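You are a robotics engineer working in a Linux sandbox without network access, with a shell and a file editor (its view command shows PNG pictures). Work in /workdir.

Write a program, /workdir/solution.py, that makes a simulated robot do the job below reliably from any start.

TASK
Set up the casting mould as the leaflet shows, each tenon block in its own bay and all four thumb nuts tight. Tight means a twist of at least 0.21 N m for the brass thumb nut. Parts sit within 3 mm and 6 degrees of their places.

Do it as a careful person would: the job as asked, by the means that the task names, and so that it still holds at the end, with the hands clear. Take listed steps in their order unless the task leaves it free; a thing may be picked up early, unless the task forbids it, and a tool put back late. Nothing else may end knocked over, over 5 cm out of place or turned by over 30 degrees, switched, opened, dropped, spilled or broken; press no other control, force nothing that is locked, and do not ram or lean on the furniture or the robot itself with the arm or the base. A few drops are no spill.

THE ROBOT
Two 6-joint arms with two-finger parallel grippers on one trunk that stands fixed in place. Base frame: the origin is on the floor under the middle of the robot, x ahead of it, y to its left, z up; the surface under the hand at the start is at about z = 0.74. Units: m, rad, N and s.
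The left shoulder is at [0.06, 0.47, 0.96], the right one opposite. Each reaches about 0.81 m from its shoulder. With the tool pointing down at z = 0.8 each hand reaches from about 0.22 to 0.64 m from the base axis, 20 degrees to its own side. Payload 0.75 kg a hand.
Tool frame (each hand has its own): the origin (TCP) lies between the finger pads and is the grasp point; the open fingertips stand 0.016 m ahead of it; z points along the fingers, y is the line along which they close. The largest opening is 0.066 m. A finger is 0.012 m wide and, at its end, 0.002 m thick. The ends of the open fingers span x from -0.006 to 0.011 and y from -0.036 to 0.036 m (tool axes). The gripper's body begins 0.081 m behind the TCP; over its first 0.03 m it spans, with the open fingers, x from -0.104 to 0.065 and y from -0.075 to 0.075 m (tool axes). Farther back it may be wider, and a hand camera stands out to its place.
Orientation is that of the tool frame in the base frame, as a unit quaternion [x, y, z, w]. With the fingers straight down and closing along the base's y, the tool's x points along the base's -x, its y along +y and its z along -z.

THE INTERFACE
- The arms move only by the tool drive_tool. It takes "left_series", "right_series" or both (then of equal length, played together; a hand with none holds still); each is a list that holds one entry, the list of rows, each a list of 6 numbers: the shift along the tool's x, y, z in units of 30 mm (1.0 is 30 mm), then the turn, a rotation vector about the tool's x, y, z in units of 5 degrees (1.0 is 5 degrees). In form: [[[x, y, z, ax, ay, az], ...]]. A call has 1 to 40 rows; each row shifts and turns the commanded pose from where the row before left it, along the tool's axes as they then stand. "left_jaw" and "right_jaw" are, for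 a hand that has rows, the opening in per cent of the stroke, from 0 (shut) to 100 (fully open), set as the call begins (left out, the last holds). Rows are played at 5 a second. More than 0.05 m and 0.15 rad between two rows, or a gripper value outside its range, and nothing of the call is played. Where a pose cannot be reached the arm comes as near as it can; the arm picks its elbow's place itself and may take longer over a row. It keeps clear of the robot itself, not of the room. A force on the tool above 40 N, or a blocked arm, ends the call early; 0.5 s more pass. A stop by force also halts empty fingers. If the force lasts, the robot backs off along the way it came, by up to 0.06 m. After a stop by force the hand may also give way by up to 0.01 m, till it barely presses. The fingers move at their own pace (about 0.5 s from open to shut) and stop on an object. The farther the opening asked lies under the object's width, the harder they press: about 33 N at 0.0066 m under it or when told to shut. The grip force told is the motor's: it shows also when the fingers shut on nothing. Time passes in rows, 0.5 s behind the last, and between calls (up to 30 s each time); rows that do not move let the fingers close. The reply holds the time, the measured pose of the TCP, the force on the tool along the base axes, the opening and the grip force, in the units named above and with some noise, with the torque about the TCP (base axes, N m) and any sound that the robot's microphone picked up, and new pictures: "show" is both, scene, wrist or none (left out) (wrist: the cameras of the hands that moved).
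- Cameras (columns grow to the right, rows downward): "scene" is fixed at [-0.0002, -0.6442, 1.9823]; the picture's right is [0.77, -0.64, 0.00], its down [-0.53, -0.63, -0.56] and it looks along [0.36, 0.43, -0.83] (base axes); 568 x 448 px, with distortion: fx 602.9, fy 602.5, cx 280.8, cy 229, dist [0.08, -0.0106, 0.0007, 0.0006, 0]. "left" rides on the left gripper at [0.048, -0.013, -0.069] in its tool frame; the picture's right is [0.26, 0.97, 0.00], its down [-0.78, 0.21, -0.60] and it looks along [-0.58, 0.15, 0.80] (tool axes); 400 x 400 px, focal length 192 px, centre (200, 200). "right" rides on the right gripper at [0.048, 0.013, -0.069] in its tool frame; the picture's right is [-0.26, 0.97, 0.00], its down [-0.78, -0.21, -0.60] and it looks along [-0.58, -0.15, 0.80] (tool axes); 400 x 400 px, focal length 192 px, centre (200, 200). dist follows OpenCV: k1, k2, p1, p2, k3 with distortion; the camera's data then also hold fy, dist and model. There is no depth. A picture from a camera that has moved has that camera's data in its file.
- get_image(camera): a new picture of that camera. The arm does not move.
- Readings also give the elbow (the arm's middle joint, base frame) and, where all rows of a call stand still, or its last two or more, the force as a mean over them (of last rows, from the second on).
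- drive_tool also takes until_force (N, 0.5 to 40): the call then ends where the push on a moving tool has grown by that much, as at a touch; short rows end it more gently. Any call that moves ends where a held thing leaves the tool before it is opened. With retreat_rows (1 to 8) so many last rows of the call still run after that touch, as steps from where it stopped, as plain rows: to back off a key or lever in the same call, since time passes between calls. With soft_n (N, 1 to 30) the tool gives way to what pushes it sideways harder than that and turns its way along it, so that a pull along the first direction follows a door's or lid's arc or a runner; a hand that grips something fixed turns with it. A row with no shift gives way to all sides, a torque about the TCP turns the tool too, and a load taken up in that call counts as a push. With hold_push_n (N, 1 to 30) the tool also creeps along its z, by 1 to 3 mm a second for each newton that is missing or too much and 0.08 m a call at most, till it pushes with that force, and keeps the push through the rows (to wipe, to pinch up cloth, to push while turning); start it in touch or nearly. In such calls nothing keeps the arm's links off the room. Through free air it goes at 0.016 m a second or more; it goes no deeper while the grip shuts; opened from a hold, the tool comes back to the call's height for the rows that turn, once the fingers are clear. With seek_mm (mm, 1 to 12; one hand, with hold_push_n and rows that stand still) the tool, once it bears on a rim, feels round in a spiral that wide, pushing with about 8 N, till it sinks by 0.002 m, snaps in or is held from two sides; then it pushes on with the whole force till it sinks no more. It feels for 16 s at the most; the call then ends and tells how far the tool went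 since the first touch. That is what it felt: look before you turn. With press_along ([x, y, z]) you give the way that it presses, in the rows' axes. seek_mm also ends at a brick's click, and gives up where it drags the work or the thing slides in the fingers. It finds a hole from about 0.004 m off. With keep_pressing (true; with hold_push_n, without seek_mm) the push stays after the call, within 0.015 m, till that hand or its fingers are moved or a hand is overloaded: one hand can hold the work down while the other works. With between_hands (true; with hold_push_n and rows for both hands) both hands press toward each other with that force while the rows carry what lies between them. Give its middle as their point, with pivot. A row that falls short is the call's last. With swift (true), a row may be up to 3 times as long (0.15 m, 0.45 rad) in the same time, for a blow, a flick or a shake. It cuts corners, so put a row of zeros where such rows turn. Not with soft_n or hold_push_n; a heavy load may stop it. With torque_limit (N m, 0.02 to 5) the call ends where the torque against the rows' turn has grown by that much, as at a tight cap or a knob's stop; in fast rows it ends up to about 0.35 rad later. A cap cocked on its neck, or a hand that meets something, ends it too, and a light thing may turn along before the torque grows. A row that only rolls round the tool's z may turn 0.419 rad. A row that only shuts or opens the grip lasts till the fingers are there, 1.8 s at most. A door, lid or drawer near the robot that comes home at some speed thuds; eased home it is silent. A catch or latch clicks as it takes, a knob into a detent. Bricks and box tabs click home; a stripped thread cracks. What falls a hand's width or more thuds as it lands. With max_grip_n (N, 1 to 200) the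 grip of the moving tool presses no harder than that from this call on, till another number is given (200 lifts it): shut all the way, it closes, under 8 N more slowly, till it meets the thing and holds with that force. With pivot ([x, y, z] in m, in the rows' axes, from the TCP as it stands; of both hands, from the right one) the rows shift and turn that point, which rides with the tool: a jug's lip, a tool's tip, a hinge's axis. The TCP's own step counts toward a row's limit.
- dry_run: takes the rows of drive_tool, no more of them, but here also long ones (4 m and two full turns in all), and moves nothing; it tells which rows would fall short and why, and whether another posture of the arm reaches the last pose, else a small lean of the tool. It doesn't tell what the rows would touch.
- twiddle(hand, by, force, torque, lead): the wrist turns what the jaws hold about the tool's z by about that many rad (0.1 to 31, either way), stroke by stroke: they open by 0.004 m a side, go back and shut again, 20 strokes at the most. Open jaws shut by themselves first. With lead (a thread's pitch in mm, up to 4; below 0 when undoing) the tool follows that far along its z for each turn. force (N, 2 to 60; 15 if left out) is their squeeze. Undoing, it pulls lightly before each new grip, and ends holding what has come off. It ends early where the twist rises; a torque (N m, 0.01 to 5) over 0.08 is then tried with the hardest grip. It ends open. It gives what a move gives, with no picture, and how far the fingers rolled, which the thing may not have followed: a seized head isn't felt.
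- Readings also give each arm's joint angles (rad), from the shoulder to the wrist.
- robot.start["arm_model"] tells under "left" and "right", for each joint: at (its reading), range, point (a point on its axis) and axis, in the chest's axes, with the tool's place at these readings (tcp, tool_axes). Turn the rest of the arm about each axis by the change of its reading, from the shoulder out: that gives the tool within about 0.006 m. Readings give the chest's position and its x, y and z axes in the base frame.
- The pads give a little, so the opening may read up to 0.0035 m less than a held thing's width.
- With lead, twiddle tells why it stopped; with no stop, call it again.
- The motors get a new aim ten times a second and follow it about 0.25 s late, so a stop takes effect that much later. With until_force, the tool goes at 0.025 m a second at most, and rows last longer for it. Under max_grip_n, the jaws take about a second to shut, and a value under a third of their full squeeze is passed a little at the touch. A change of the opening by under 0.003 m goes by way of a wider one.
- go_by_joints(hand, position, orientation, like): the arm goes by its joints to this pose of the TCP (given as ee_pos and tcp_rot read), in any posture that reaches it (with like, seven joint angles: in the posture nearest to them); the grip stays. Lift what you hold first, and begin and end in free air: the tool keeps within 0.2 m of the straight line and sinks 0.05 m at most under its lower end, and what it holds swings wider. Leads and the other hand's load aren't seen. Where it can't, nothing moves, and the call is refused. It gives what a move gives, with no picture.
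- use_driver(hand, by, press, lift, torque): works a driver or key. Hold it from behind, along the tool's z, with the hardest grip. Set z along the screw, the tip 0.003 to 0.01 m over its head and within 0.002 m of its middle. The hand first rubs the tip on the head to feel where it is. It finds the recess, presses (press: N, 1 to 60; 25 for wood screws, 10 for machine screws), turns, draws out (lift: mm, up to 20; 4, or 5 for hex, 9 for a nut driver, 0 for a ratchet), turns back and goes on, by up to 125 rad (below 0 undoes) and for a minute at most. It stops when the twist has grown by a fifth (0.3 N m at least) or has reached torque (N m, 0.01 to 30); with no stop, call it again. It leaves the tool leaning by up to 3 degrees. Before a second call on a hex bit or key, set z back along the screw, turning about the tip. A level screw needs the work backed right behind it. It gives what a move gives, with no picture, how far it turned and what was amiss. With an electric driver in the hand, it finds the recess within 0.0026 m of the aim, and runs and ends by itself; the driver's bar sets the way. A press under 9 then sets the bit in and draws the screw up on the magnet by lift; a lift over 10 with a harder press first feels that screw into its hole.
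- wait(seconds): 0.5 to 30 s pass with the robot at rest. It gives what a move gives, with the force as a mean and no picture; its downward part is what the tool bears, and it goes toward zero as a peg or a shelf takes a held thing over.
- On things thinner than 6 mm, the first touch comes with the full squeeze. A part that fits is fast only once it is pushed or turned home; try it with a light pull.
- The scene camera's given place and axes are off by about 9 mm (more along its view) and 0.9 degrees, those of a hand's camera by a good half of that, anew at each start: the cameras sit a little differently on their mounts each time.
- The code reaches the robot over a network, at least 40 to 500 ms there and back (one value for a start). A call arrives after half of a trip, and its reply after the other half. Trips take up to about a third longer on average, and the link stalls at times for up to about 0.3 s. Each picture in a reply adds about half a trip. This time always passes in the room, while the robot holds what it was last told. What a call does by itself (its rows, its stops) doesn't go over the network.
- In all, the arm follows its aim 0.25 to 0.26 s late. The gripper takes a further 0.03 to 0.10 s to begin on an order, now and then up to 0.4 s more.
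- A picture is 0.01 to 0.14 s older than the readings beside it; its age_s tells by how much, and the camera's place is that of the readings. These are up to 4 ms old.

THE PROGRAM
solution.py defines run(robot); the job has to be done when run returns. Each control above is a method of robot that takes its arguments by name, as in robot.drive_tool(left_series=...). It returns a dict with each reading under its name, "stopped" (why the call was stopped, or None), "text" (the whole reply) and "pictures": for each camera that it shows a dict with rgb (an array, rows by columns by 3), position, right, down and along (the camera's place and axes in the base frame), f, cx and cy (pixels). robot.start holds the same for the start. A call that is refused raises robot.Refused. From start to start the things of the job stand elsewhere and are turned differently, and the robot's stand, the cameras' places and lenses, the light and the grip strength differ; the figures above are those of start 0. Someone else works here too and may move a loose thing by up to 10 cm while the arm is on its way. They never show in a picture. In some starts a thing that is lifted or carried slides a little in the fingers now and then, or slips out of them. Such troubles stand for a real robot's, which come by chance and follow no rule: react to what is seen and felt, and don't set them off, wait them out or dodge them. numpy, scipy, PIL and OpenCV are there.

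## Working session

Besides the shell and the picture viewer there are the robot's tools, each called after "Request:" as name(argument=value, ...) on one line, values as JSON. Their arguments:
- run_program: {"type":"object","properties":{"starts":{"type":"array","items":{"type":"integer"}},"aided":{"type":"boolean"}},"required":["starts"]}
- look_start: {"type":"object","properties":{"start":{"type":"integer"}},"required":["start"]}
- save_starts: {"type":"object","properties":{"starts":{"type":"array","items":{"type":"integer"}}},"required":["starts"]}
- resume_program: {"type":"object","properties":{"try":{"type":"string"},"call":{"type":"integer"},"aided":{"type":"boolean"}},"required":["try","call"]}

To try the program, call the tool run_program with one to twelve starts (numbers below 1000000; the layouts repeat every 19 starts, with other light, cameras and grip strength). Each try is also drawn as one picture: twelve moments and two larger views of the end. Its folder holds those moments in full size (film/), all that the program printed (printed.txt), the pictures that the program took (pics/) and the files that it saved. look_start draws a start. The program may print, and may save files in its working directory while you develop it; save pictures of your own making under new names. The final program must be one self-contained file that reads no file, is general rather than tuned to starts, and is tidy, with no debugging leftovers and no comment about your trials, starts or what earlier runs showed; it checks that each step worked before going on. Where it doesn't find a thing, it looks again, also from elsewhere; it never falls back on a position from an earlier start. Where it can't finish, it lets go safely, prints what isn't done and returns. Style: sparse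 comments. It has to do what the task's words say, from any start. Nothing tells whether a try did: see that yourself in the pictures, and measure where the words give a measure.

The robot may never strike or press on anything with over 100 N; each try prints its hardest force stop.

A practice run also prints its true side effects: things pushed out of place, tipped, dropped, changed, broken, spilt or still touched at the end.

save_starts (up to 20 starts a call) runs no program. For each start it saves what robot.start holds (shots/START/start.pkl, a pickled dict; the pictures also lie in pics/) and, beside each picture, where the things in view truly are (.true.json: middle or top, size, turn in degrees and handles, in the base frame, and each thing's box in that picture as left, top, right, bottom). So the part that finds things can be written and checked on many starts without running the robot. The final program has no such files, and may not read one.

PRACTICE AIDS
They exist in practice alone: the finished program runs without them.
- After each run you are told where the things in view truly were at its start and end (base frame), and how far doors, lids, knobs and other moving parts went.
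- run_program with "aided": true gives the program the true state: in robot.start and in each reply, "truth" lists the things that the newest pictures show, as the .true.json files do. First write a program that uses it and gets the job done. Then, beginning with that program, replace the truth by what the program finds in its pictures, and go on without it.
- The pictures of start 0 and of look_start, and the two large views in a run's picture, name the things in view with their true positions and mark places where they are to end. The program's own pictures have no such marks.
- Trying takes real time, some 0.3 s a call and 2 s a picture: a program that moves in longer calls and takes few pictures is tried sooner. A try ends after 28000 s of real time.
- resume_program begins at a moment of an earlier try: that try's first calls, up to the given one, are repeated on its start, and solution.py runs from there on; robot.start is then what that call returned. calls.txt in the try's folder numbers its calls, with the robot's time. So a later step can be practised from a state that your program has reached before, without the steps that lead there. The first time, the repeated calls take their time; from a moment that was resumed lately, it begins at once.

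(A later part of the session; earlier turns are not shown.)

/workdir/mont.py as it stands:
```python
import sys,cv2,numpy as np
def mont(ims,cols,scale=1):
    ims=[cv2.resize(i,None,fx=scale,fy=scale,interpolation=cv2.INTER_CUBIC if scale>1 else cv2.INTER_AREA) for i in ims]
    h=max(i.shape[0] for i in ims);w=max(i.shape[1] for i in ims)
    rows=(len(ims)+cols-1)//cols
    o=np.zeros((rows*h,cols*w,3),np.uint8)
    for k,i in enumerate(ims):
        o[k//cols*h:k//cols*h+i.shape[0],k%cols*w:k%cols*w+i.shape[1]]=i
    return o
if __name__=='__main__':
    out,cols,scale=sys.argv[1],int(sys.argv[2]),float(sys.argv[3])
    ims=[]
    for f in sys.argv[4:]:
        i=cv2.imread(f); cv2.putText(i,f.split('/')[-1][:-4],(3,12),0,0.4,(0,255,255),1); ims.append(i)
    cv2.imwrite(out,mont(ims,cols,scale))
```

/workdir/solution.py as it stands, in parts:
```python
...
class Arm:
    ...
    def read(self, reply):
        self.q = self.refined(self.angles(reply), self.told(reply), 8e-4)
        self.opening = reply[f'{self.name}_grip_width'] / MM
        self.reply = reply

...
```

View /workdir/tmp/o.png

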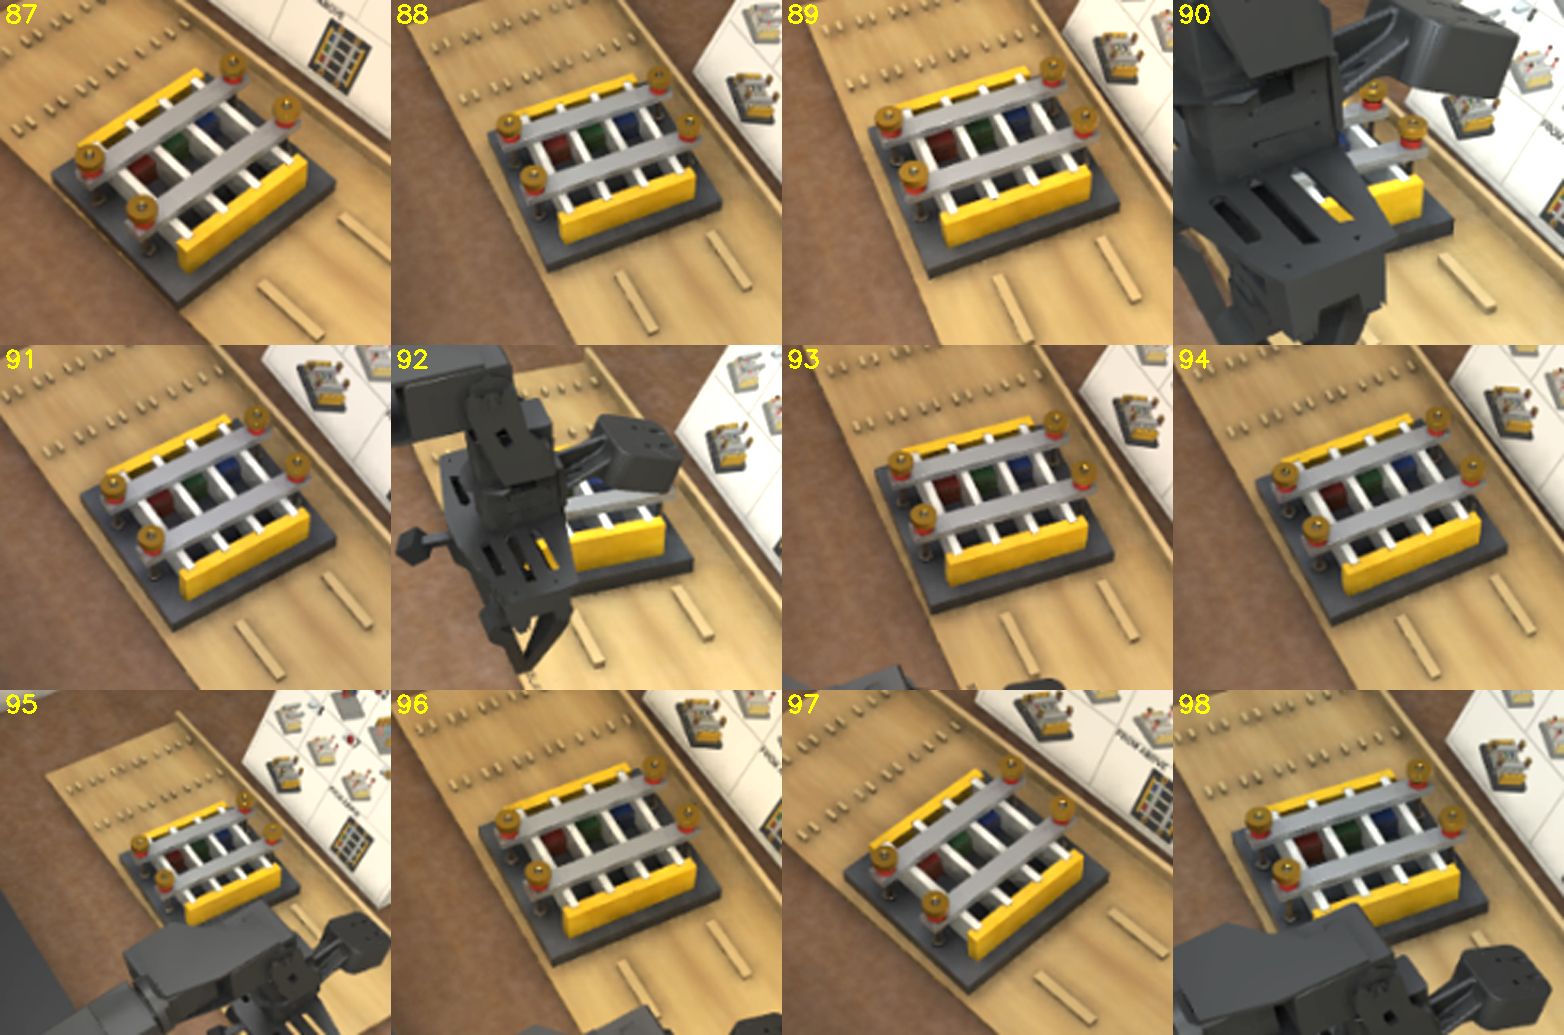

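```bash
cd /workdir; sed -n 1,24p solution.py; echo ...; grep -n "#" solution.py | cut -c1-170; echo; grep -n "open(\|pickle\|truth\|imwrite\|print(\|sleep\|np.load\|np.save" solution.py; python3 - <<'E'
import ast,re,collections
src=open('solution.py').read();t=ast.parse(src)
names=[n.name for n in ast.walk(t) if isinstance(n,(ast.FunctionDef,ast.ClassDef))]+[x.id for n in t.body if isinstance(n,ast.Assign) for g in n.targets for x in ast.walk(g) if isinstance(x,ast.Name)]+[(a.asname or a.name) for n in t.body if isinstance(n,(ast.Import,ast.ImportFrom)) for a in n.names]
print('unused',[n for n in names if len(re.findall(r'\b'+re.escape(n)+r'\b',src))<2]);print(len(src.splitlines()),max(map(len,src.splitlines())))
E
```

```text
"""Set up the casting mould: tenon blocks, end walls, bay walls, clamp bars, washers and thumb nuts.

Models of the tray, the plate and the parts are fitted to the pictures. The tray and the plate also show how far each
hand truly is from its readings. Each part is looked at before it is taken, in the fingers, and in its seat."""
import collections
import contextlib
import itertools

import cv2
import numpy as np
from scipy.linalg import block_diag
from scipy.spatial import ConvexHull
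from scipy.spatial.transform import Rotation

MM = 1e-3
DEG = np.pi / 180
UP = np.array([0.0, 0.0, 1.0])
norm = np.linalg.norm
RANDOM = np.random.default_rng(0)


# ---------------------------------------------------------------- poses

def rot_x(a):
...
22:# ---------------------------------------------------------------- poses
90:# ---------------------------------------------------------------- solids
245:# ---------------------------------------------------------------- fitting models to pictures
520:# ---------------------------------------------------------------- the mould and its parts
521:# The working frame has its origin on the tray under the middle of the base plate as it first lies, with its axes.
525:# Heights of a nut's middle where it rests on the start of the thread, and where it bears on its washer.
697:# The hand behind its fingers: rail, camera, camera housing and wrist, each with its spans in x, y, z and a pitch (mm).
743:# ---------------------------------------------------------------- finding things
768:        # The plies on the blue block's sides blur to grey, which stands out from wood only.
1280:# ---------------------------------------------------------------- the arms
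1371:        # The camera's place is told with a small, fixed offset from that of the tool.
1603:# ---------------------------------------------------------------- planning
1605:# The wall on the left and the plate that carries the arms, in the base frame.
2108:# ---------------------------------------------------------------- the job
2110:# Targets of the first looks, for the left hand: x, y and distance in mm; swing, tilt and roll in degrees.
2115:# For entering corner first, along and across a part: how far it dips and how far short it lands (mm).
2118:# How far a round part is moved along the line of sight, on which it is seen worst, from one attempt to the next (mm).
2175:    # ------------------------------------------------ moving and looking
2330:    # ------------------------------------------------ taking and putting down
2499:    # ------------------------------------------------ fitting
2644:    # ------------------------------------------------ turning the nuts
2743:    # ------------------------------------------------ putting things right

2851:            print(*seat, trouble, sep=': ')
2879:                print(f'Not done: the {seat} is not in place.')
2881:                print(f'Not done: the {seat} is not tight.')
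2884:                print(f'The {seat} is tight: {sign}.')
unused ['__str__', '__call__']
2892 120
```

```bash
cd /workdir; python3 - <<'E'
import cv2,glob,os,numpy as np
from mont import mont
ims=[]
for s in (90,92):
    F=sorted(glob.glob(f'runs/045_start{s}/pics/*.png'),key=lambda f:int(os.path.basename(f).split('_')[0]))
    L=[f for f in F if 'left' in f];R=[f for f in F if 'right' in f]
    for f in (L[-1],R[-1]):
        i=cv2.imread(f);cv2.putText(i,f'{s} '+os.path.basename(f),(5,392),0,.6,(0,255,255),2);ims.append(i)
    ims.append(cv2.imread(f'runs/045_start{s}/film.png')[600:1000,760:1160])
    ims.append(cv2.resize(cv2.imread(sorted(glob.glob(f'runs/045_start{s}/film/*.png'))[-1]),(400,316)))
cv2.imwrite('tmp/o.png',mont(ims,4))
E
tail -n 2 runs/045_start90/calls.txt runs/045_start92/calls.txt
```

```text
==> runs/045_start90/calls.txt <==
1197 2552.7 s go_by_joints
1198 2556.7 s drive_tool

==> runs/045_start92/calls.txt <==
1120 2655.2 s drive_tool
1121 2659.5 s drive_tool
```

View /workdir/tmp/o.png

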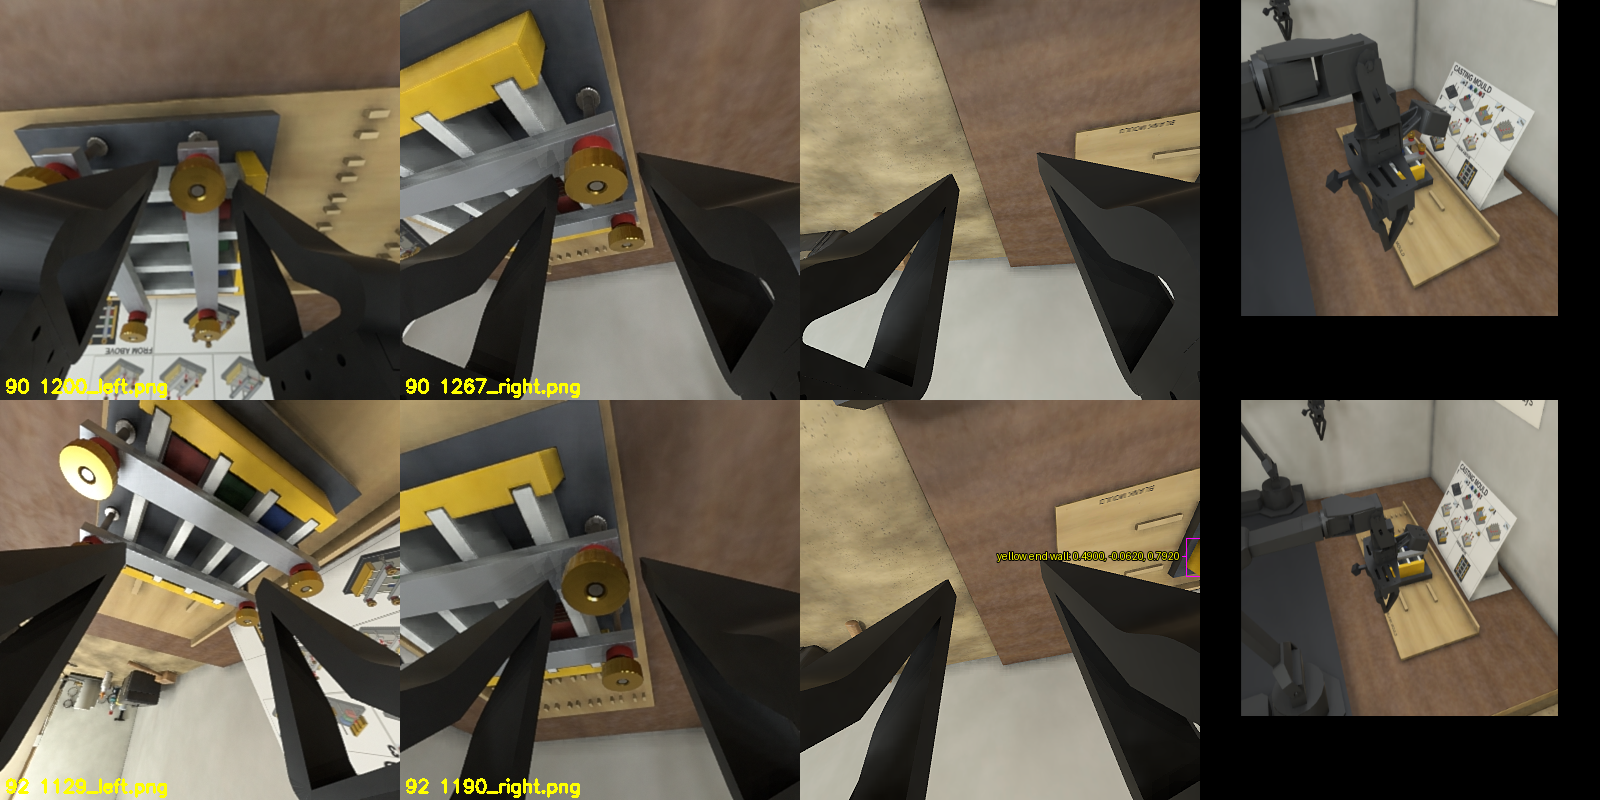

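Request:
run_program(starts=[99,100,101,102,103,104,105])

```text
start 99: the program ran to its end; ended at 2300 s after 1162 calls; force stops 0; side effects: none; picture: runs/046_start99/film.png
truly, at the start (base frame, m): red tenon block middle [0.35, -0.262, 0.756], turned 158.0 degrees; green tenon block middle [0.425, -0.238, 0.768], turned -82.0 degrees; blue tenon block middle [0.561, -0.252, 0.768], turned -113.0 degrees; yellow end wall middle [0.631, 0.277, 0.775], turned -90.0 degrees; yellow end wall middle [0.678, 0.277, 0.775], turned -90.0 degrees; white bay wall middle [0.447, 0.277, 0.773], turned -90.0 degrees; white bay wall middle [0.492, 0.277, 0.773], turned -90.0 degrees; white bay wall middle [0.537, 0.277, 0.773], turned -90.0 degrees; white bay wall middle [0.582, 0.277, 0.773], turned -90.0 degrees; aluminium clamp bar middle [0.56, -0.127, 0.768], turned -90.0 degrees; aluminium clamp bar middle [0.665, -0.415, 0.746], turned -85.0 degrees; thick red washer middle [0.411, -0.355, 0.75], turned -130.0 degrees; thick red washer middle [0.326, -0.162, 0.744], turned 98.0 degrees; thick red washer middle [0.534, -0.173, 0.756], turned -130.0 degrees; thick red washer middle [0.337, 0.018, 0.744], turned 109.0 degrees; brass thumb nut middle [0.734, -0.262, 0.748], turned -41.0 degrees
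truly, at the end (base frame, m): red tenon block middle [0.496, 0.072, 0.785], turned -93.0 degrees; green tenon block middle [0.542, 0.069, 0.785], turned -93.0 degrees; blue tenon block middle [0.588, 0.067, 0.785], turned -93.0 degrees; yellow end wall middle [0.535, -0.06, 0.792], turned 177.0 degrees; yellow end wall middle [0.543, 0.106, 0.792], turned -3.0 degrees; white bay wall middle [0.608, 0.019, 0.795], turned -93.0 degrees; white bay wall middle [0.562, 0.021, 0.795], turned -93.0 degrees; white bay wall middle [0.471, 0.026, 0.795], turned -93.0 degrees; white bay wall middle [0.516, 0.024, 0.795], turned -93.0 degrees; aluminium clamp bar middle [0.542, 0.065, 0.822], turned -93.0 degrees; aluminium clamp bar middle [0.537, -0.018, 0.822], turned -93.0 degrees; thick red washer middle [0.442, -0.014, 0.832], turned 6.0 degrees; thick red washer middle [0.446, 0.07, 0.833], turned 28.0 degrees; thick red washer middle [0.632, -0.023, 0.832], turned 152.0 degrees; thick red washer middle [0.637, 0.061, 0.832], turned 68.0 degrees; brass thumb nut middle [0.441, -0.014, 0.845], turned -59.0 degrees
The thumb nut at (96, 42) mm on the plate is tight: 0.50 N m were read.
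The thumb nut at (96, -42) mm on the plate is tight: 0.38 N m were read.
The thumb nut at (-96, 42) mm on the plate is tight: 0.39 N m were read.
The thumb nut at (-96, -42) mm on the plate is tight: 0.32 N m were read.

start 100: the program ran to its end; ended at 3209 s after 1339 calls; force stops 0; side effects: none; picture: runs/046_start100/film.png
truly, at the start (base frame, m): red tenon block middle [0.424, -0.304, 0.756], turned 106.0 degrees; green tenon block middle [0.602, -0.299, 0.756], turned -129.0 degrees; blue tenon block middle [0.569, -0.199, 0.768], turned -168.0 degrees; yellow end wall middle [0.673, 0.186, 0.763], turned -93.0 degrees; yellow end wall middle [0.702, 0.443, 0.763], turned 69.0 degrees; white bay wall middle [0.397, 0.377, 0.773], turned -90.0 degrees; white bay wall middle [0.442, 0.377, 0.773], turned -90.0 degrees; white bay wall middle [0.487, 0.377, 0.773], turned -90.0 degrees; white bay wall middle [0.532, 0.377, 0.773], turned -90.0 degrees; aluminium clamp bar middle [0.268, -0.085, 0.746], turned 164.0 degrees; aluminium clamp bar middle [0.51, -0.083, 0.768], turned -90.0 degrees; thick red washer middle [0.498, -0.126, 0.756], turned -110.0 degrees; thick red washer middle [0.632, -0.234, 0.756], turned 160.0 degrees; thick red washer middle [0.724, -0.197, 0.744], turned -12.0 degrees; thick red washer middle [0.542, -0.269, 0.744], turned -44.0 degrees; brass thumb nut middle [0.32, -0.263, 0.748], turned -111.0 degrees
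truly, at the end (base frame, m): red tenon block middle [0.444, 0.18, 0.785], turned 91.0 degrees; green tenon block middle [0.49, 0.181, 0.785], turned 91.0 degrees; blue tenon block middle [0.536, 0.182, 0.785], turned 91.0 degrees; yellow end wall middle [0.489, 0.217, 0.792], turned 1.0 degrees; yellow end wall middle [0.492, 0.052, 0.792], turned -179.0 degrees; white bay wall middle [0.559, 0.136, 0.795], turned 91.0 degrees; white bay wall middle [0.468, 0.134, 0.795], turned -89.0 degrees; white bay wall middle [0.422, 0.133, 0.795], turned -89.0 degrees; white bay wall middle [0.514, 0.135, 0.795], turned -89.0 degrees; aluminium clamp bar middle [0.49, 0.177, 0.822], turned -89.0 degrees; aluminium clamp bar middle [0.49, 0.093, 0.822], turned 91.0 degrees; thick red washer middle [0.585, 0.179, 0.832], turned -50.0 degrees; thick red washer middle [0.394, 0.175, 0.832], turned -112.0 degrees; thick red washer middle [0.396, 0.091, 0.832], turned 100.0 degrees; thick red washer middle [0.587, 0.094, 0.832], turned -15.0 degrees; brass thumb nut middle [0.395, 0.09, 0.845], turned 66.0 degrees
bay wall at (-69, 0) mm on the plate: the bay wall has slipped out of the fingers
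The thumb nut at (96, 42) mm on the plate is tight: 0.40 N m were read.
The thumb nut at (96, -42) mm on the plate is tight: 0.30 N m were read.
The thumb nut at (-96, 42) mm on the plate is tight: 0.45 N m were read.
The thumb nut at (-96, -42) mm on the plate is tight: 0.62 N m were read.

start 101: the program ran to its end; ended at 2312 s after 1082 calls; force stops 0; side effects: none; picture: runs/046_start101/film.png
truly, at the start (base frame, m): red tenon block middle [0.333, -0.305, 0.756], turned 84.0 degrees; green tenon block middle [0.519, -0.177, 0.768], turned -40.0 degrees; blue tenon block middle [0.718, -0.184, 0.756], turned -59.0 degrees; yellow end wall middle [0.581, 0.327, 0.775], turned -90.0 degrees; yellow end wall middle [0.628, 0.327, 0.775], turned -90.0 degrees; white bay wall middle [0.397, 0.327, 0.773], turned -90.0 degrees; white bay wall middle [0.442, 0.327, 0.773], turned -90.0 degrees; white bay wall middle [0.487, 0.327, 0.773], turned -90.0 degrees; white bay wall middle [0.532, 0.327, 0.773], turned -90.0 degrees; aluminium clamp bar middle [0.51, -0.077, 0.768], turned -90.0 degrees; aluminium clamp bar middle [0.641, -0.398, 0.746], turned 96.0 degrees; thick red washer middle [0.376, -0.36, 0.744], turned 57.0 degrees; thick red washer middle [0.592, -0.14, 0.756], turned -159.0 degrees; thick red washer middle [0.229, -0.018, 0.744], turned -112.0 degrees; thick red washer middle [0.335, -0.225, 0.744], turned 11.0 degrees; brass thumb nut middle [0.445, -0.291, 0.76], turned 128.0 degrees
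truly, at the end (base frame, m): red tenon block middle [0.452, 0.118, 0.785], turned 90.0 degrees; green tenon block middle [0.498, 0.118, 0.785], turned 90.0 degrees; blue tenon block middle [0.544, 0.118, 0.785], turned 90.0 degrees; yellow end wall middle [0.498, -0.011, 0.792], turned -179.0 degrees; yellow end wall middle [0.497, 0.154, 0.792], turned 0.0 degrees; white bay wall middle [0.567, 0.072, 0.795], turned -90.0 degrees; white bay wall middle [0.521, 0.071, 0.795], turned 90.0 degrees; white bay wall middle [0.429, 0.07, 0.795], turned -90.0 degrees; white bay wall middle [0.475, 0.071, 0.795], turned -90.0 degrees; aluminium clamp bar middle [0.497, 0.03, 0.822], turned -90.0 degrees; aluminium clamp bar middle [0.498, 0.114, 0.822], turned -90.0 degrees; thick red washer middle [0.402, 0.113, 0.832], turned 27.0 degrees; thick red washer middle [0.402, 0.03, 0.832], turned -112.0 degrees; thick red washer middle [0.593, 0.115, 0.832], turned 6.0 degrees; thick red washer middle [0.593, 0.03, 0.832], turned -100.0 degrees; brass thumb nut middle [0.402, 0.113, 0.845], turned 95.0 degrees
The thumb nut at (96, 42) mm on the plate is tight: 0.59 N m were read.
The thumb nut at (96, -42) mm on the plate is tight: 0.29 N m were read.
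The thumb nut at (-96, 42) mm on the plate is tight: 0.50 N m were read.
The thumb nut at (-96, -42) mm on the plate is tight: 0.37 N m were read.

start 102: the program ran to its end; ended at 2413 s after 1185 calls; force stops 0; side effects: none; picture: runs/046_start102/film.png
truly, at the start (base frame, m): red tenon block middle [0.378, -0.036, 0.756], turned 110.0 degrees; green tenon block middle [0.738, -0.293, 0.756], turned -76.0 degrees; blue tenon block middle [0.373, -0.219, 0.756], turned -4.0 degrees; yellow end wall middle [0.631, 0.277, 0.775], turned -90.0 degrees; yellow end wall middle [0.678, 0.277, 0.775], turned -90.0 degrees; white bay wall middle [0.447, 0.277, 0.773], turned -90.0 degrees; white bay wall middle [0.492, 0.277, 0.773], turned -90.0 degrees; white bay wall middle [0.537, 0.277, 0.773], turned -90.0 degrees; white bay wall middle [0.582, 0.277, 0.773], turned -90.0 degrees; aluminium clamp bar middle [0.56, -0.127, 0.768], turned -90.0 degrees; aluminium clamp bar middle [0.56, -0.183, 0.768], turned -90.0 degrees; thick red washer middle [0.504, -0.446, 0.744], turned 161.0 degrees; thick red washer middle [0.338, -0.346, 0.744], turned -175.0 degrees; thick red washer middle [0.599, -0.268, 0.756], turned 48.0 degrees; thick red washer middle [0.537, -0.387, 0.744], turned 57.0 degrees; brass thumb nut middle [0.372, -0.142, 0.748], turned 172.0 degrees
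truly, at the end (base frame, m): red tenon block middle [0.496, 0.073, 0.785], turned 87.0 degrees; green tenon block middle [0.542, 0.071, 0.785], turned -93.0 degrees; blue tenon block middle [0.587, 0.069, 0.785], turned 87.0 degrees; yellow end wall middle [0.535, -0.059, 0.792], turned 177.0 degrees; yellow end wall middle [0.543, 0.107, 0.792], turned -3.0 degrees; white bay wall middle [0.608, 0.021, 0.795], turned -93.0 degrees; white bay wall middle [0.562, 0.023, 0.795], turned -93.0 degrees; white bay wall middle [0.516, 0.025, 0.795], turned -93.0 degrees; white bay wall middle [0.47, 0.027, 0.795], turned -93.0 degrees; aluminium clamp bar middle [0.538, -0.017, 0.822], turned -93.0 degrees; aluminium clamp bar middle [0.541, 0.066, 0.822], turned 87.0 degrees; thick red washer middle [0.633, -0.021, 0.832], turned 3.0 degrees; thick red washer middle [0.637, 0.062, 0.832], turned 77.0 degrees; brass thumb nut middle [0.441, -0.013, 0.845], turned 65.0 degrees; brass thumb nut middle [0.633, -0.022, 0.844], turned 81.0 degrees; brass thumb nut middle [0.637, 0.062, 0.845], turned 165.0 degrees
The thumb nut at (96, 42) mm on the plate is tight: 0.46 N m were read.
The thumb nut at (96, -42) mm on the plate is tight: 0.31 N m were read.
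The thumb nut at (-96, 42) mm on the plate is tight: 0.32 N m were read.
The thumb nut at (-96, -42) mm on the plate is tight: 0.37 N m were read.

start 103: the program ran to its end; ended at 2329 s after 1123 calls; force stops 0; side effects: none; picture: runs/046_start103/film.png
truly, at the start (base frame, m): red tenon block middle [0.695, -0.321, 0.756], turned 145.0 degrees; green tenon block middle [0.581, -0.399, 0.756], turned -26.0 degrees; blue tenon block middle [0.336, -0.163, 0.756], turned 73.0 degrees; yellow end wall middle [0.581, 0.277, 0.775], turned -90.0 degrees; yellow end wall middle [0.628, 0.277, 0.775], turned -90.0 degrees; white bay wall middle [0.397, 0.277, 0.773], turned -90.0 degrees; white bay wall middle [0.442, 0.277, 0.773], turned -90.0 degrees; white bay wall middle [0.487, 0.277, 0.773], turned -90.0 degrees; white bay wall middle [0.532, 0.277, 0.773], turned -90.0 degrees; aluminium clamp bar middle [0.365, -0.242, 0.758], turned -91.0 degrees; aluminium clamp bar middle [0.51, -0.183, 0.768], turned -90.0 degrees; thick red washer middle [0.633, -0.442, 0.744], turned -23.0 degrees; thick red washer middle [0.463, -0.351, 0.756], turned 115.0 degrees; thick red washer middle [0.355, -0.304, 0.744], turned -109.0 degrees; thick red washer middle [0.331, -0.403, 0.744], turned -161.0 degrees; brass thumb nut middle [0.524, -0.395, 0.748], turned 117.0 degrees
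truly, at the end (base frame, m): red tenon block middle [0.447, 0.065, 0.785], turned 88.0 degrees; green tenon block middle [0.493, 0.063, 0.785], turned 88.0 degrees; blue tenon block middle [0.538, 0.062, 0.785], turned 87.0 degrees; yellow end wall middle [0.489, -0.066, 0.792], turned 178.0 degrees; yellow end wall middle [0.494, 0.1, 0.792], turned -2.0 degrees; white bay wall middle [0.514, 0.016, 0.795], turned 88.0 degrees; white bay wall middle [0.56, 0.015, 0.795], turned -92.0 degrees; white bay wall middle [0.423, 0.019, 0.795], turned -92.0 degrees; white bay wall middle [0.469, 0.017, 0.795], turned -92.0 degrees; aluminium clamp bar middle [0.492, 0.059, 0.822], turned 88.0 degrees; aluminium clamp bar middle [0.49, -0.024, 0.822], turned -92.0 degrees; thick red washer middle [0.588, 0.056, 0.832], turned -145.0 degrees; thick red washer middle [0.586, -0.029, 0.832], turned -157.0 degrees; thick red washer middle [0.394, -0.022, 0.833], turned -147.0 degrees; thick red washer middle [0.397, 0.062, 0.833], turned 107.0 degrees; brass thumb nut middle [0.394, -0.022, 0.845], turned -140.0 degrees
The thumb nut at (96, 42) mm on the plate is tight: 0.57 N m were read.
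The thumb nut at (96, -42) mm on the plate is tight: 0.45 N m were read.
The thumb nut at (-96, 42) mm on the plate is tight: 0.38 N m were read.
The thumb nut at (-96, -42) mm on the plate is tight: 0.35 N m were read.

start 104: the program ran to its end; ended at 2555 s after 1261 calls; force stops 0; side effects: none; picture: runs/046_start104/film.png
truly, at the start (base frame, m): red tenon block middle [0.498, -0.389, 0.756], turned 122.0 degrees; green tenon block middle [0.354, -0.167, 0.756], turned -18.0 degrees; blue tenon block middle [0.553, -0.26, 0.768], turned -25.0 degrees; yellow end wall middle [0.631, 0.277, 0.775], turned -90.0 degrees; yellow end wall middle [0.678, 0.277, 0.775], turned -90.0 degrees; white bay wall middle [0.447, 0.277, 0.773], turned -90.0 degrees; white bay wall middle [0.492, 0.277, 0.773], turned -90.0 degrees; white bay wall middle [0.537, 0.277, 0.773], turned -90.0 degrees; white bay wall middle [0.582, 0.277, 0.773], turned -90.0 degrees; aluminium clamp bar middle [0.56, -0.127, 0.768], turned -90.0 degrees; aluminium clamp bar middle [0.56, -0.183, 0.768], turned -90.0 degrees; thick red washer middle [0.616, -0.266, 0.756], turned -166.0 degrees; thick red washer middle [0.65, -0.429, 0.744], turned -178.0 degrees; thick red washer middle [0.619, -0.355, 0.756], turned 3.0 degrees; thick red washer middle [0.704, -0.418, 0.744], turned -29.0 degrees; brass thumb nut middle [0.76, -0.331, 0.748], turned 38.0 degrees
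truly, at the end (base frame, m): red tenon block middle [0.497, 0.069, 0.785], turned -91.0 degrees; green tenon block middle [0.543, 0.068, 0.785], turned 89.0 degrees; blue tenon block middle [0.589, 0.067, 0.785], turned 89.0 degrees; yellow end wall middle [0.541, -0.061, 0.792], turned 179.0 degrees; yellow end wall middle [0.543, 0.104, 0.792], turned -1.0 degrees; white bay wall middle [0.611, 0.02, 0.795], turned -91.0 degrees; white bay wall middle [0.565, 0.021, 0.795], turned -91.0 degrees; white bay wall middle [0.519, 0.021, 0.795], turned -91.0 degrees; white bay wall middle [0.473, 0.022, 0.795], turned -91.0 degrees; aluminium clamp bar middle [0.541, -0.02, 0.822], turned -91.0 degrees; aluminium clamp bar middle [0.542, 0.064, 0.822], turned 89.0 degrees; thick red washer middle [0.638, 0.063, 0.832], turned 7.0 degrees; thick red washer middle [0.636, -0.021, 0.832], turned -55.0 degrees; brass thumb nut middle [0.445, -0.019, 0.845], turned 108.0 degrees; brass thumb nut middle [0.637, -0.022, 0.845], turned -138.0 degrees; brass thumb nut middle [0.446, 0.065, 0.845], turned -23.0 degrees
red tenon block at (-46, 47) mm on the plate: the red tenon block does not go in
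The thumb nut at (96, 42) mm on the plate is tight: 0.30 N m were read.
The thumb nut at (96, -42) mm on the plate is tight: 0.62 N m were read.
The thumb nut at (-96, 42) mm on the plate is tight: 0.59 N m were read.
The thumb nut at (-96, -42) mm on the plate is tight: 0.42 N m were read.

start 105: the program ran to its end; ended at 2512 s after 1165 calls; force stops 0; side effects: none; picture: runs/046_start105/film.png
truly, at the start (base frame, m): red tenon block middle [0.719, -0.271, 0.756], turned -163.0 degrees; green tenon block middle [0.378, -0.359, 0.756], turned 38.0 degrees; blue tenon block middle [0.319, -0.12, 0.756], turned 165.0 degrees; yellow end wall middle [0.581, 0.327, 0.775], turned -90.0 degrees; yellow end wall middle [0.628, 0.327, 0.775], turned -90.0 degrees; white bay wall middle [0.397, 0.327, 0.773], turned -90.0 degrees; white bay wall middle [0.442, 0.327, 0.773], turned -90.0 degrees; white bay wall middle [0.487, 0.327, 0.773], turned -90.0 degrees; white bay wall middle [0.532, 0.327, 0.773], turned -90.0 degrees; aluminium clamp bar middle [0.51, -0.077, 0.768], turned -90.0 degrees; aluminium clamp bar middle [0.51, -0.133, 0.768], turned -90.0 degrees; thick red washer middle [0.608, -0.4, 0.744], turned -130.0 degrees; thick red washer middle [0.578, -0.211, 0.756], turned 169.0 degrees; thick red washer middle [0.298, -0.27, 0.744], turned 107.0 degrees; thick red washer middle [0.251, -0.007, 0.744], turned 161.0 degrees; brass thumb nut middle [0.588, -0.323, 0.755], turned -179.0 degrees
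truly, at the end (base frame, m): red tenon block middle [0.453, 0.122, 0.785], turned -92.0 degrees; green tenon block middle [0.499, 0.121, 0.785], turned 88.0 degrees; blue tenon block middle [0.545, 0.12, 0.785], turned -92.0 degrees; yellow end wall middle [0.495, -0.008, 0.792], turned 178.0 degrees; yellow end wall middle [0.5, 0.158, 0.792], turned -1.0 degrees; white bay wall middle [0.566, 0.073, 0.795], turned -92.0 degrees; white bay wall middle [0.521, 0.074, 0.795], turned 88.0 degrees; white bay wall middle [0.429, 0.076, 0.795], turned -92.0 degrees; white bay wall middle [0.475, 0.075, 0.795], turned -92.0 degrees; aluminium clamp bar middle [0.496, 0.033, 0.822], turned -92.0 degrees; aluminium clamp bar middle [0.499, 0.117, 0.822], turned 89.0 degrees; thick red washer middle [0.592, 0.031, 0.832], turned -2.0 degrees; thick red washer middle [0.403, 0.119, 0.832], turned -115.0 degrees; thick red washer middle [0.4, 0.035, 0.832], turned -131.0 degrees; brass thumb nut middle [0.4, 0.035, 0.845], turned -101.0 degrees; brass thumb nut middle [0.403, 0.119, 0.845], turned -5.0 degrees
The thumb nut at (96, 42) mm on the plate is tight: 0.30 N m were read.
The thumb nut at (96, -42) mm on the plate is tight: 0.30 N m were read.
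The thumb nut at (-96, 42) mm on the plate is tight: 0.38 N m were read.
The thumb nut at (-96, -42) mm on the plate is tight: 0.30 N m were read.
```

```bash
cd /workdir && md5sum solution.py sol_045.py && python -c "import ast;ast.parse(open('solution.py').read());print('ok')" && ls runs | tail -20 && ls runs/046_start99 runs/046_start99/film && python mont.py /workdir/end_046.png 4 1 runs/046_start*/film/11_*.png; ls -la end_046.png
```

```text
7f39740fc842ae7b40d2407b9b83ea1c  solution.py
7f39740fc842ae7b40d2407b9b83ea1c  sol_045.py
ok
044_start2119
045_start87
045_start88
045_start89
045_start90
045_start91
045_start92
045_start93
045_start94
045_start95
045_start96
045_start97
045_start98
046_start100
046_start101
046_start102
046_start103
046_start104
046_start105
046_start99
runs/046_start99:
calls.txt
film
film.png
pics
printed.txt
solution.py

runs/046_start99/film:
00_0s.png
01_51s.png
02_133s.png
03_213s.png
04_338s.png
05_521s.png
06_803s.png
07_989s.png
08_1221s.png
09_1505s.png
10_2066s.png
11_2300s.png
-rw-r--r-- 1 agent agent 1660868 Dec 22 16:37 end_046.png
```

```bash
cd /workdir && for d in runs/045_start* runs/046_start*; do echo "== $d"; cat $d/printed.txt | cut -c1-160 | tail -30; done | head -420
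```

```text
== runs/045_start87
thumb nut at (-96, -42) mm on the plate: the thumb nut has slipped out of the fingers
The thumb nut at (96, 42) mm on the plate is tight: 0.52 N m were read.
The thumb nut at (96, -42) mm on the plate is tight: 0.31 N m were read.
The thumb nut at (-96, 42) mm on the plate is tight: 0.35 N m were read.
The thumb nut at (-96, -42) mm on the plate is tight: 0.35 N m were read.
== runs/045_start88
The thumb nut at (96, 42) mm on the plate is tight: 0.43 N m were read.
The thumb nut at (96, -42) mm on the plate is tight: 0.34 N m were read.
The thumb nut at (-96, 42) mm on the plate is tight: 0.42 N m were read.
The thumb nut at (-96, -42) mm on the plate is tight: 0.34 N m were read.
== runs/045_start89
bay wall at (-69, 0) mm on the plate: the bay wall has slipped out of the fingers
bay wall at (-69, 0) mm on the plate: the left arm stopped: stopped in row 5 (left hand): the held thing left the tool; the commanded pose is now the measured o
The thumb nut at (96, 42) mm on the plate is tight: 0.27 N m were read.
The thumb nut at (96, -42) mm on the plate is tight: 0.62 N m were read.
The thumb nut at (-96, 42) mm on the plate is tight: 0.56 N m were read.
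The thumb nut at (-96, -42) mm on the plate is tight: 0.56 N m were read.
== runs/045_start90
The thumb nut at (96, 42) mm on the plate is tight: 0.39 N m were read.
The thumb nut at (96, -42) mm on the plate is tight: 0.27 N m were read.
The thumb nut at (-96, 42) mm on the plate is tight: 0.32 N m were read.
The thumb nut at (-96, -42) mm on the plate is tight: 0.42 N m were read.
== runs/045_start91
The thumb nut at (96, 42) mm on the plate is tight: 0.41 N m were read.
The thumb nut at (96, -42) mm on the plate is tight: 0.40 N m were read.
The thumb nut at (-96, 42) mm on the plate is tight: 0.29 N m were read.
The thumb nut at (-96, -42) mm on the plate is tight: 0.66 N m were read.
== runs/045_start92
thumb nut at (-96, -42) mm on the plate: something is in the way of the right hand
The thumb nut at (96, 42) mm on the plate is tight: 0.40 N m were read.
The thumb nut at (96, -42) mm on the plate is tight: 0.34 N m were read.
The thumb nut at (-96, 42) mm on the plate is tight: 0.52 N m were read.
The thumb nut at (-96, -42) mm on the plate is tight: 0.36 N m were read.
== runs/045_start93
The thumb nut at (96, 42) mm on the plate is tight: 0.31 N m were read.
The thumb nut at (96, -42) mm on the plate is tight: 0.47 N m were read.
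The thumb nut at (-96, 42) mm on the plate is tight: 0.33 N m were read.
The thumb nut at (-96, -42) mm on the plate is tight: 0.43 N m were read.
== runs/045_start94
The thumb nut at (96, 42) mm on the plate is tight: 0.37 N m were read.
The thumb nut at (96, -42) mm on the plate is tight: 0.58 N m were read.
The thumb nut at (-96, 42) mm on the plate is tight: 0.35 N m were read.
The thumb nut at (-96, -42) mm on the plate is tight: 0.34 N m were read.
== runs/045_start95
thumb nut at (-96, -42) mm on the plate: the thumb nut is not where it seemed to be
The thumb nut at (96, 42) mm on the plate is tight: 0.45 N m were read.
The thumb nut at (96, -42) mm on the plate is tight: 0.41 N m were read.
The thumb nut at (-96, 42) mm on the plate is tight: 0.39 N m were read.
The thumb nut at (-96, -42) mm on the plate is tight: 0.39 N m were read.
== runs/045_start96
The thumb nut at (96, 42) mm on the plate is tight: 0.33 N m were read.
The thumb nut at (96, -42) mm on the plate is tight: 0.32 N m were read.
The thumb nut at (-96, 42) mm on the plate is tight: 0.36 N m were read.
The thumb nut at (-96, -42) mm on the plate is tight: 0.33 N m were read.
== runs/045_start97
red tenon block at (-46, 47) mm on the plate: the left arm stopped: stopped in row 7 (left hand): the held thing left the tool; the commanded pose is now the me
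bay wall at (23, 0) mm on the plate: the bay wall does not go in
The thumb nut at (96, 42) mm on the plate is tight: 0.47 N m were read.
The thumb nut at (96, -42) mm on the plate is tight: 0.52 N m were read.
The thumb nut at (-96, 42) mm on the plate is tight: 0.46 N m were read.
The thumb nut at (-96, -42) mm on the plate is tight: 0.30 N m were read.
== runs/045_start98
The thumb nut at (96, 42) mm on the plate is tight: 0.46 N m were read.
The thumb nut at (96, -42) mm on the plate is tight: 0.60 N m were read.
The thumb nut at (-96, 42) mm on the plate is tight: 0.41 N m were read.
The thumb nut at (-96, -42) mm on the plate is tight: 0.37 N m were read.
== runs/046_start100
bay wall at (-69, 0) mm on the plate: the bay wall has slipped out of the fingers
The thumb nut at (96, 42) mm on the plate is tight: 0.40 N m were read.
The thumb nut at (96, -42) mm on the plate is tight: 0.30 N m were read.
The thumb nut at (-96, 42) mm on the plate is tight: 0.45 N m were read.
The thumb nut at (-96, -42) mm on the plate is tight: 0.62 N m were read.
== runs/046_start101
The thumb nut at (96, 42) mm on the plate is tight: 0.59 N m were read.
The thumb nut at (96, -42) mm on the plate is tight: 0.29 N m were read.
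The thumb nut at (-96, 42) mm on the plate is tight: 0.50 N m were read.
The thumb nut at (-96, -42) mm on the plate is tight: 0.37 N m were read.
== runs/046_start102
The thumb nut at (96, 42) mm on the plate is tight: 0.46 N m were read.
The thumb nut at (96, -42) mm on the plate is tight: 0.31 N m were read.
The thumb nut at (-96, 42) mm on the plate is tight: 0.32 N m were read.
The thumb nut at (-96, -42) mm on the plate is tight: 0.37 N m were read.
== runs/046_start103
The thumb nut at (96, 42) mm on the plate is tight: 0.57 N m were read.
The thumb nut at (96, -42) mm on the plate is tight: 0.45 N m were read.
The thumb nut at (-96, 42) mm on the plate is tight: 0.38 N m were read.
The thumb nut at (-96, -42) mm on the plate is tight: 0.35 N m were read.
== runs/046_start104
red tenon block at (-46, 47) mm on the plate: the red tenon block does not go in
The thumb nut at (96, 42) mm on the plate is tight: 0.30 N m were read.
The thumb nut at (96, -42) mm on the plate is tight: 0.62 N m were read.
The thumb nut at (-96, 42) mm on the plate is tight: 0.59 N m were read.
The thumb nut at (-96, -42) mm on the plate is tight: 0.42 N m were read.
== runs/046_start105
The thumb nut at (96, 42) mm on the plate is tight: 0.30 N m were read.
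The thumb nut at (96, -42) mm on the plate is tight: 0.30 N m were read.
The thumb nut at (-96, 42) mm on the plate is tight: 0.38 N m were read.
The thumb nut at (-96, -42) mm on the plate is tight: 0.30 N m were read.
== runs/046_start99
The thumb nut at (96, 42) mm on the plate is tight: 0.50 N m were read.
The thumb nut at (96, -42) mm on the plate is tight: 0.38 N m were read.
The thumb nut at (-96, 42) mm on the plate is tight: 0.39 N m were read.
The thumb nut at (-96, -42) mm on the plate is tight: 0.32 N m were read.
```

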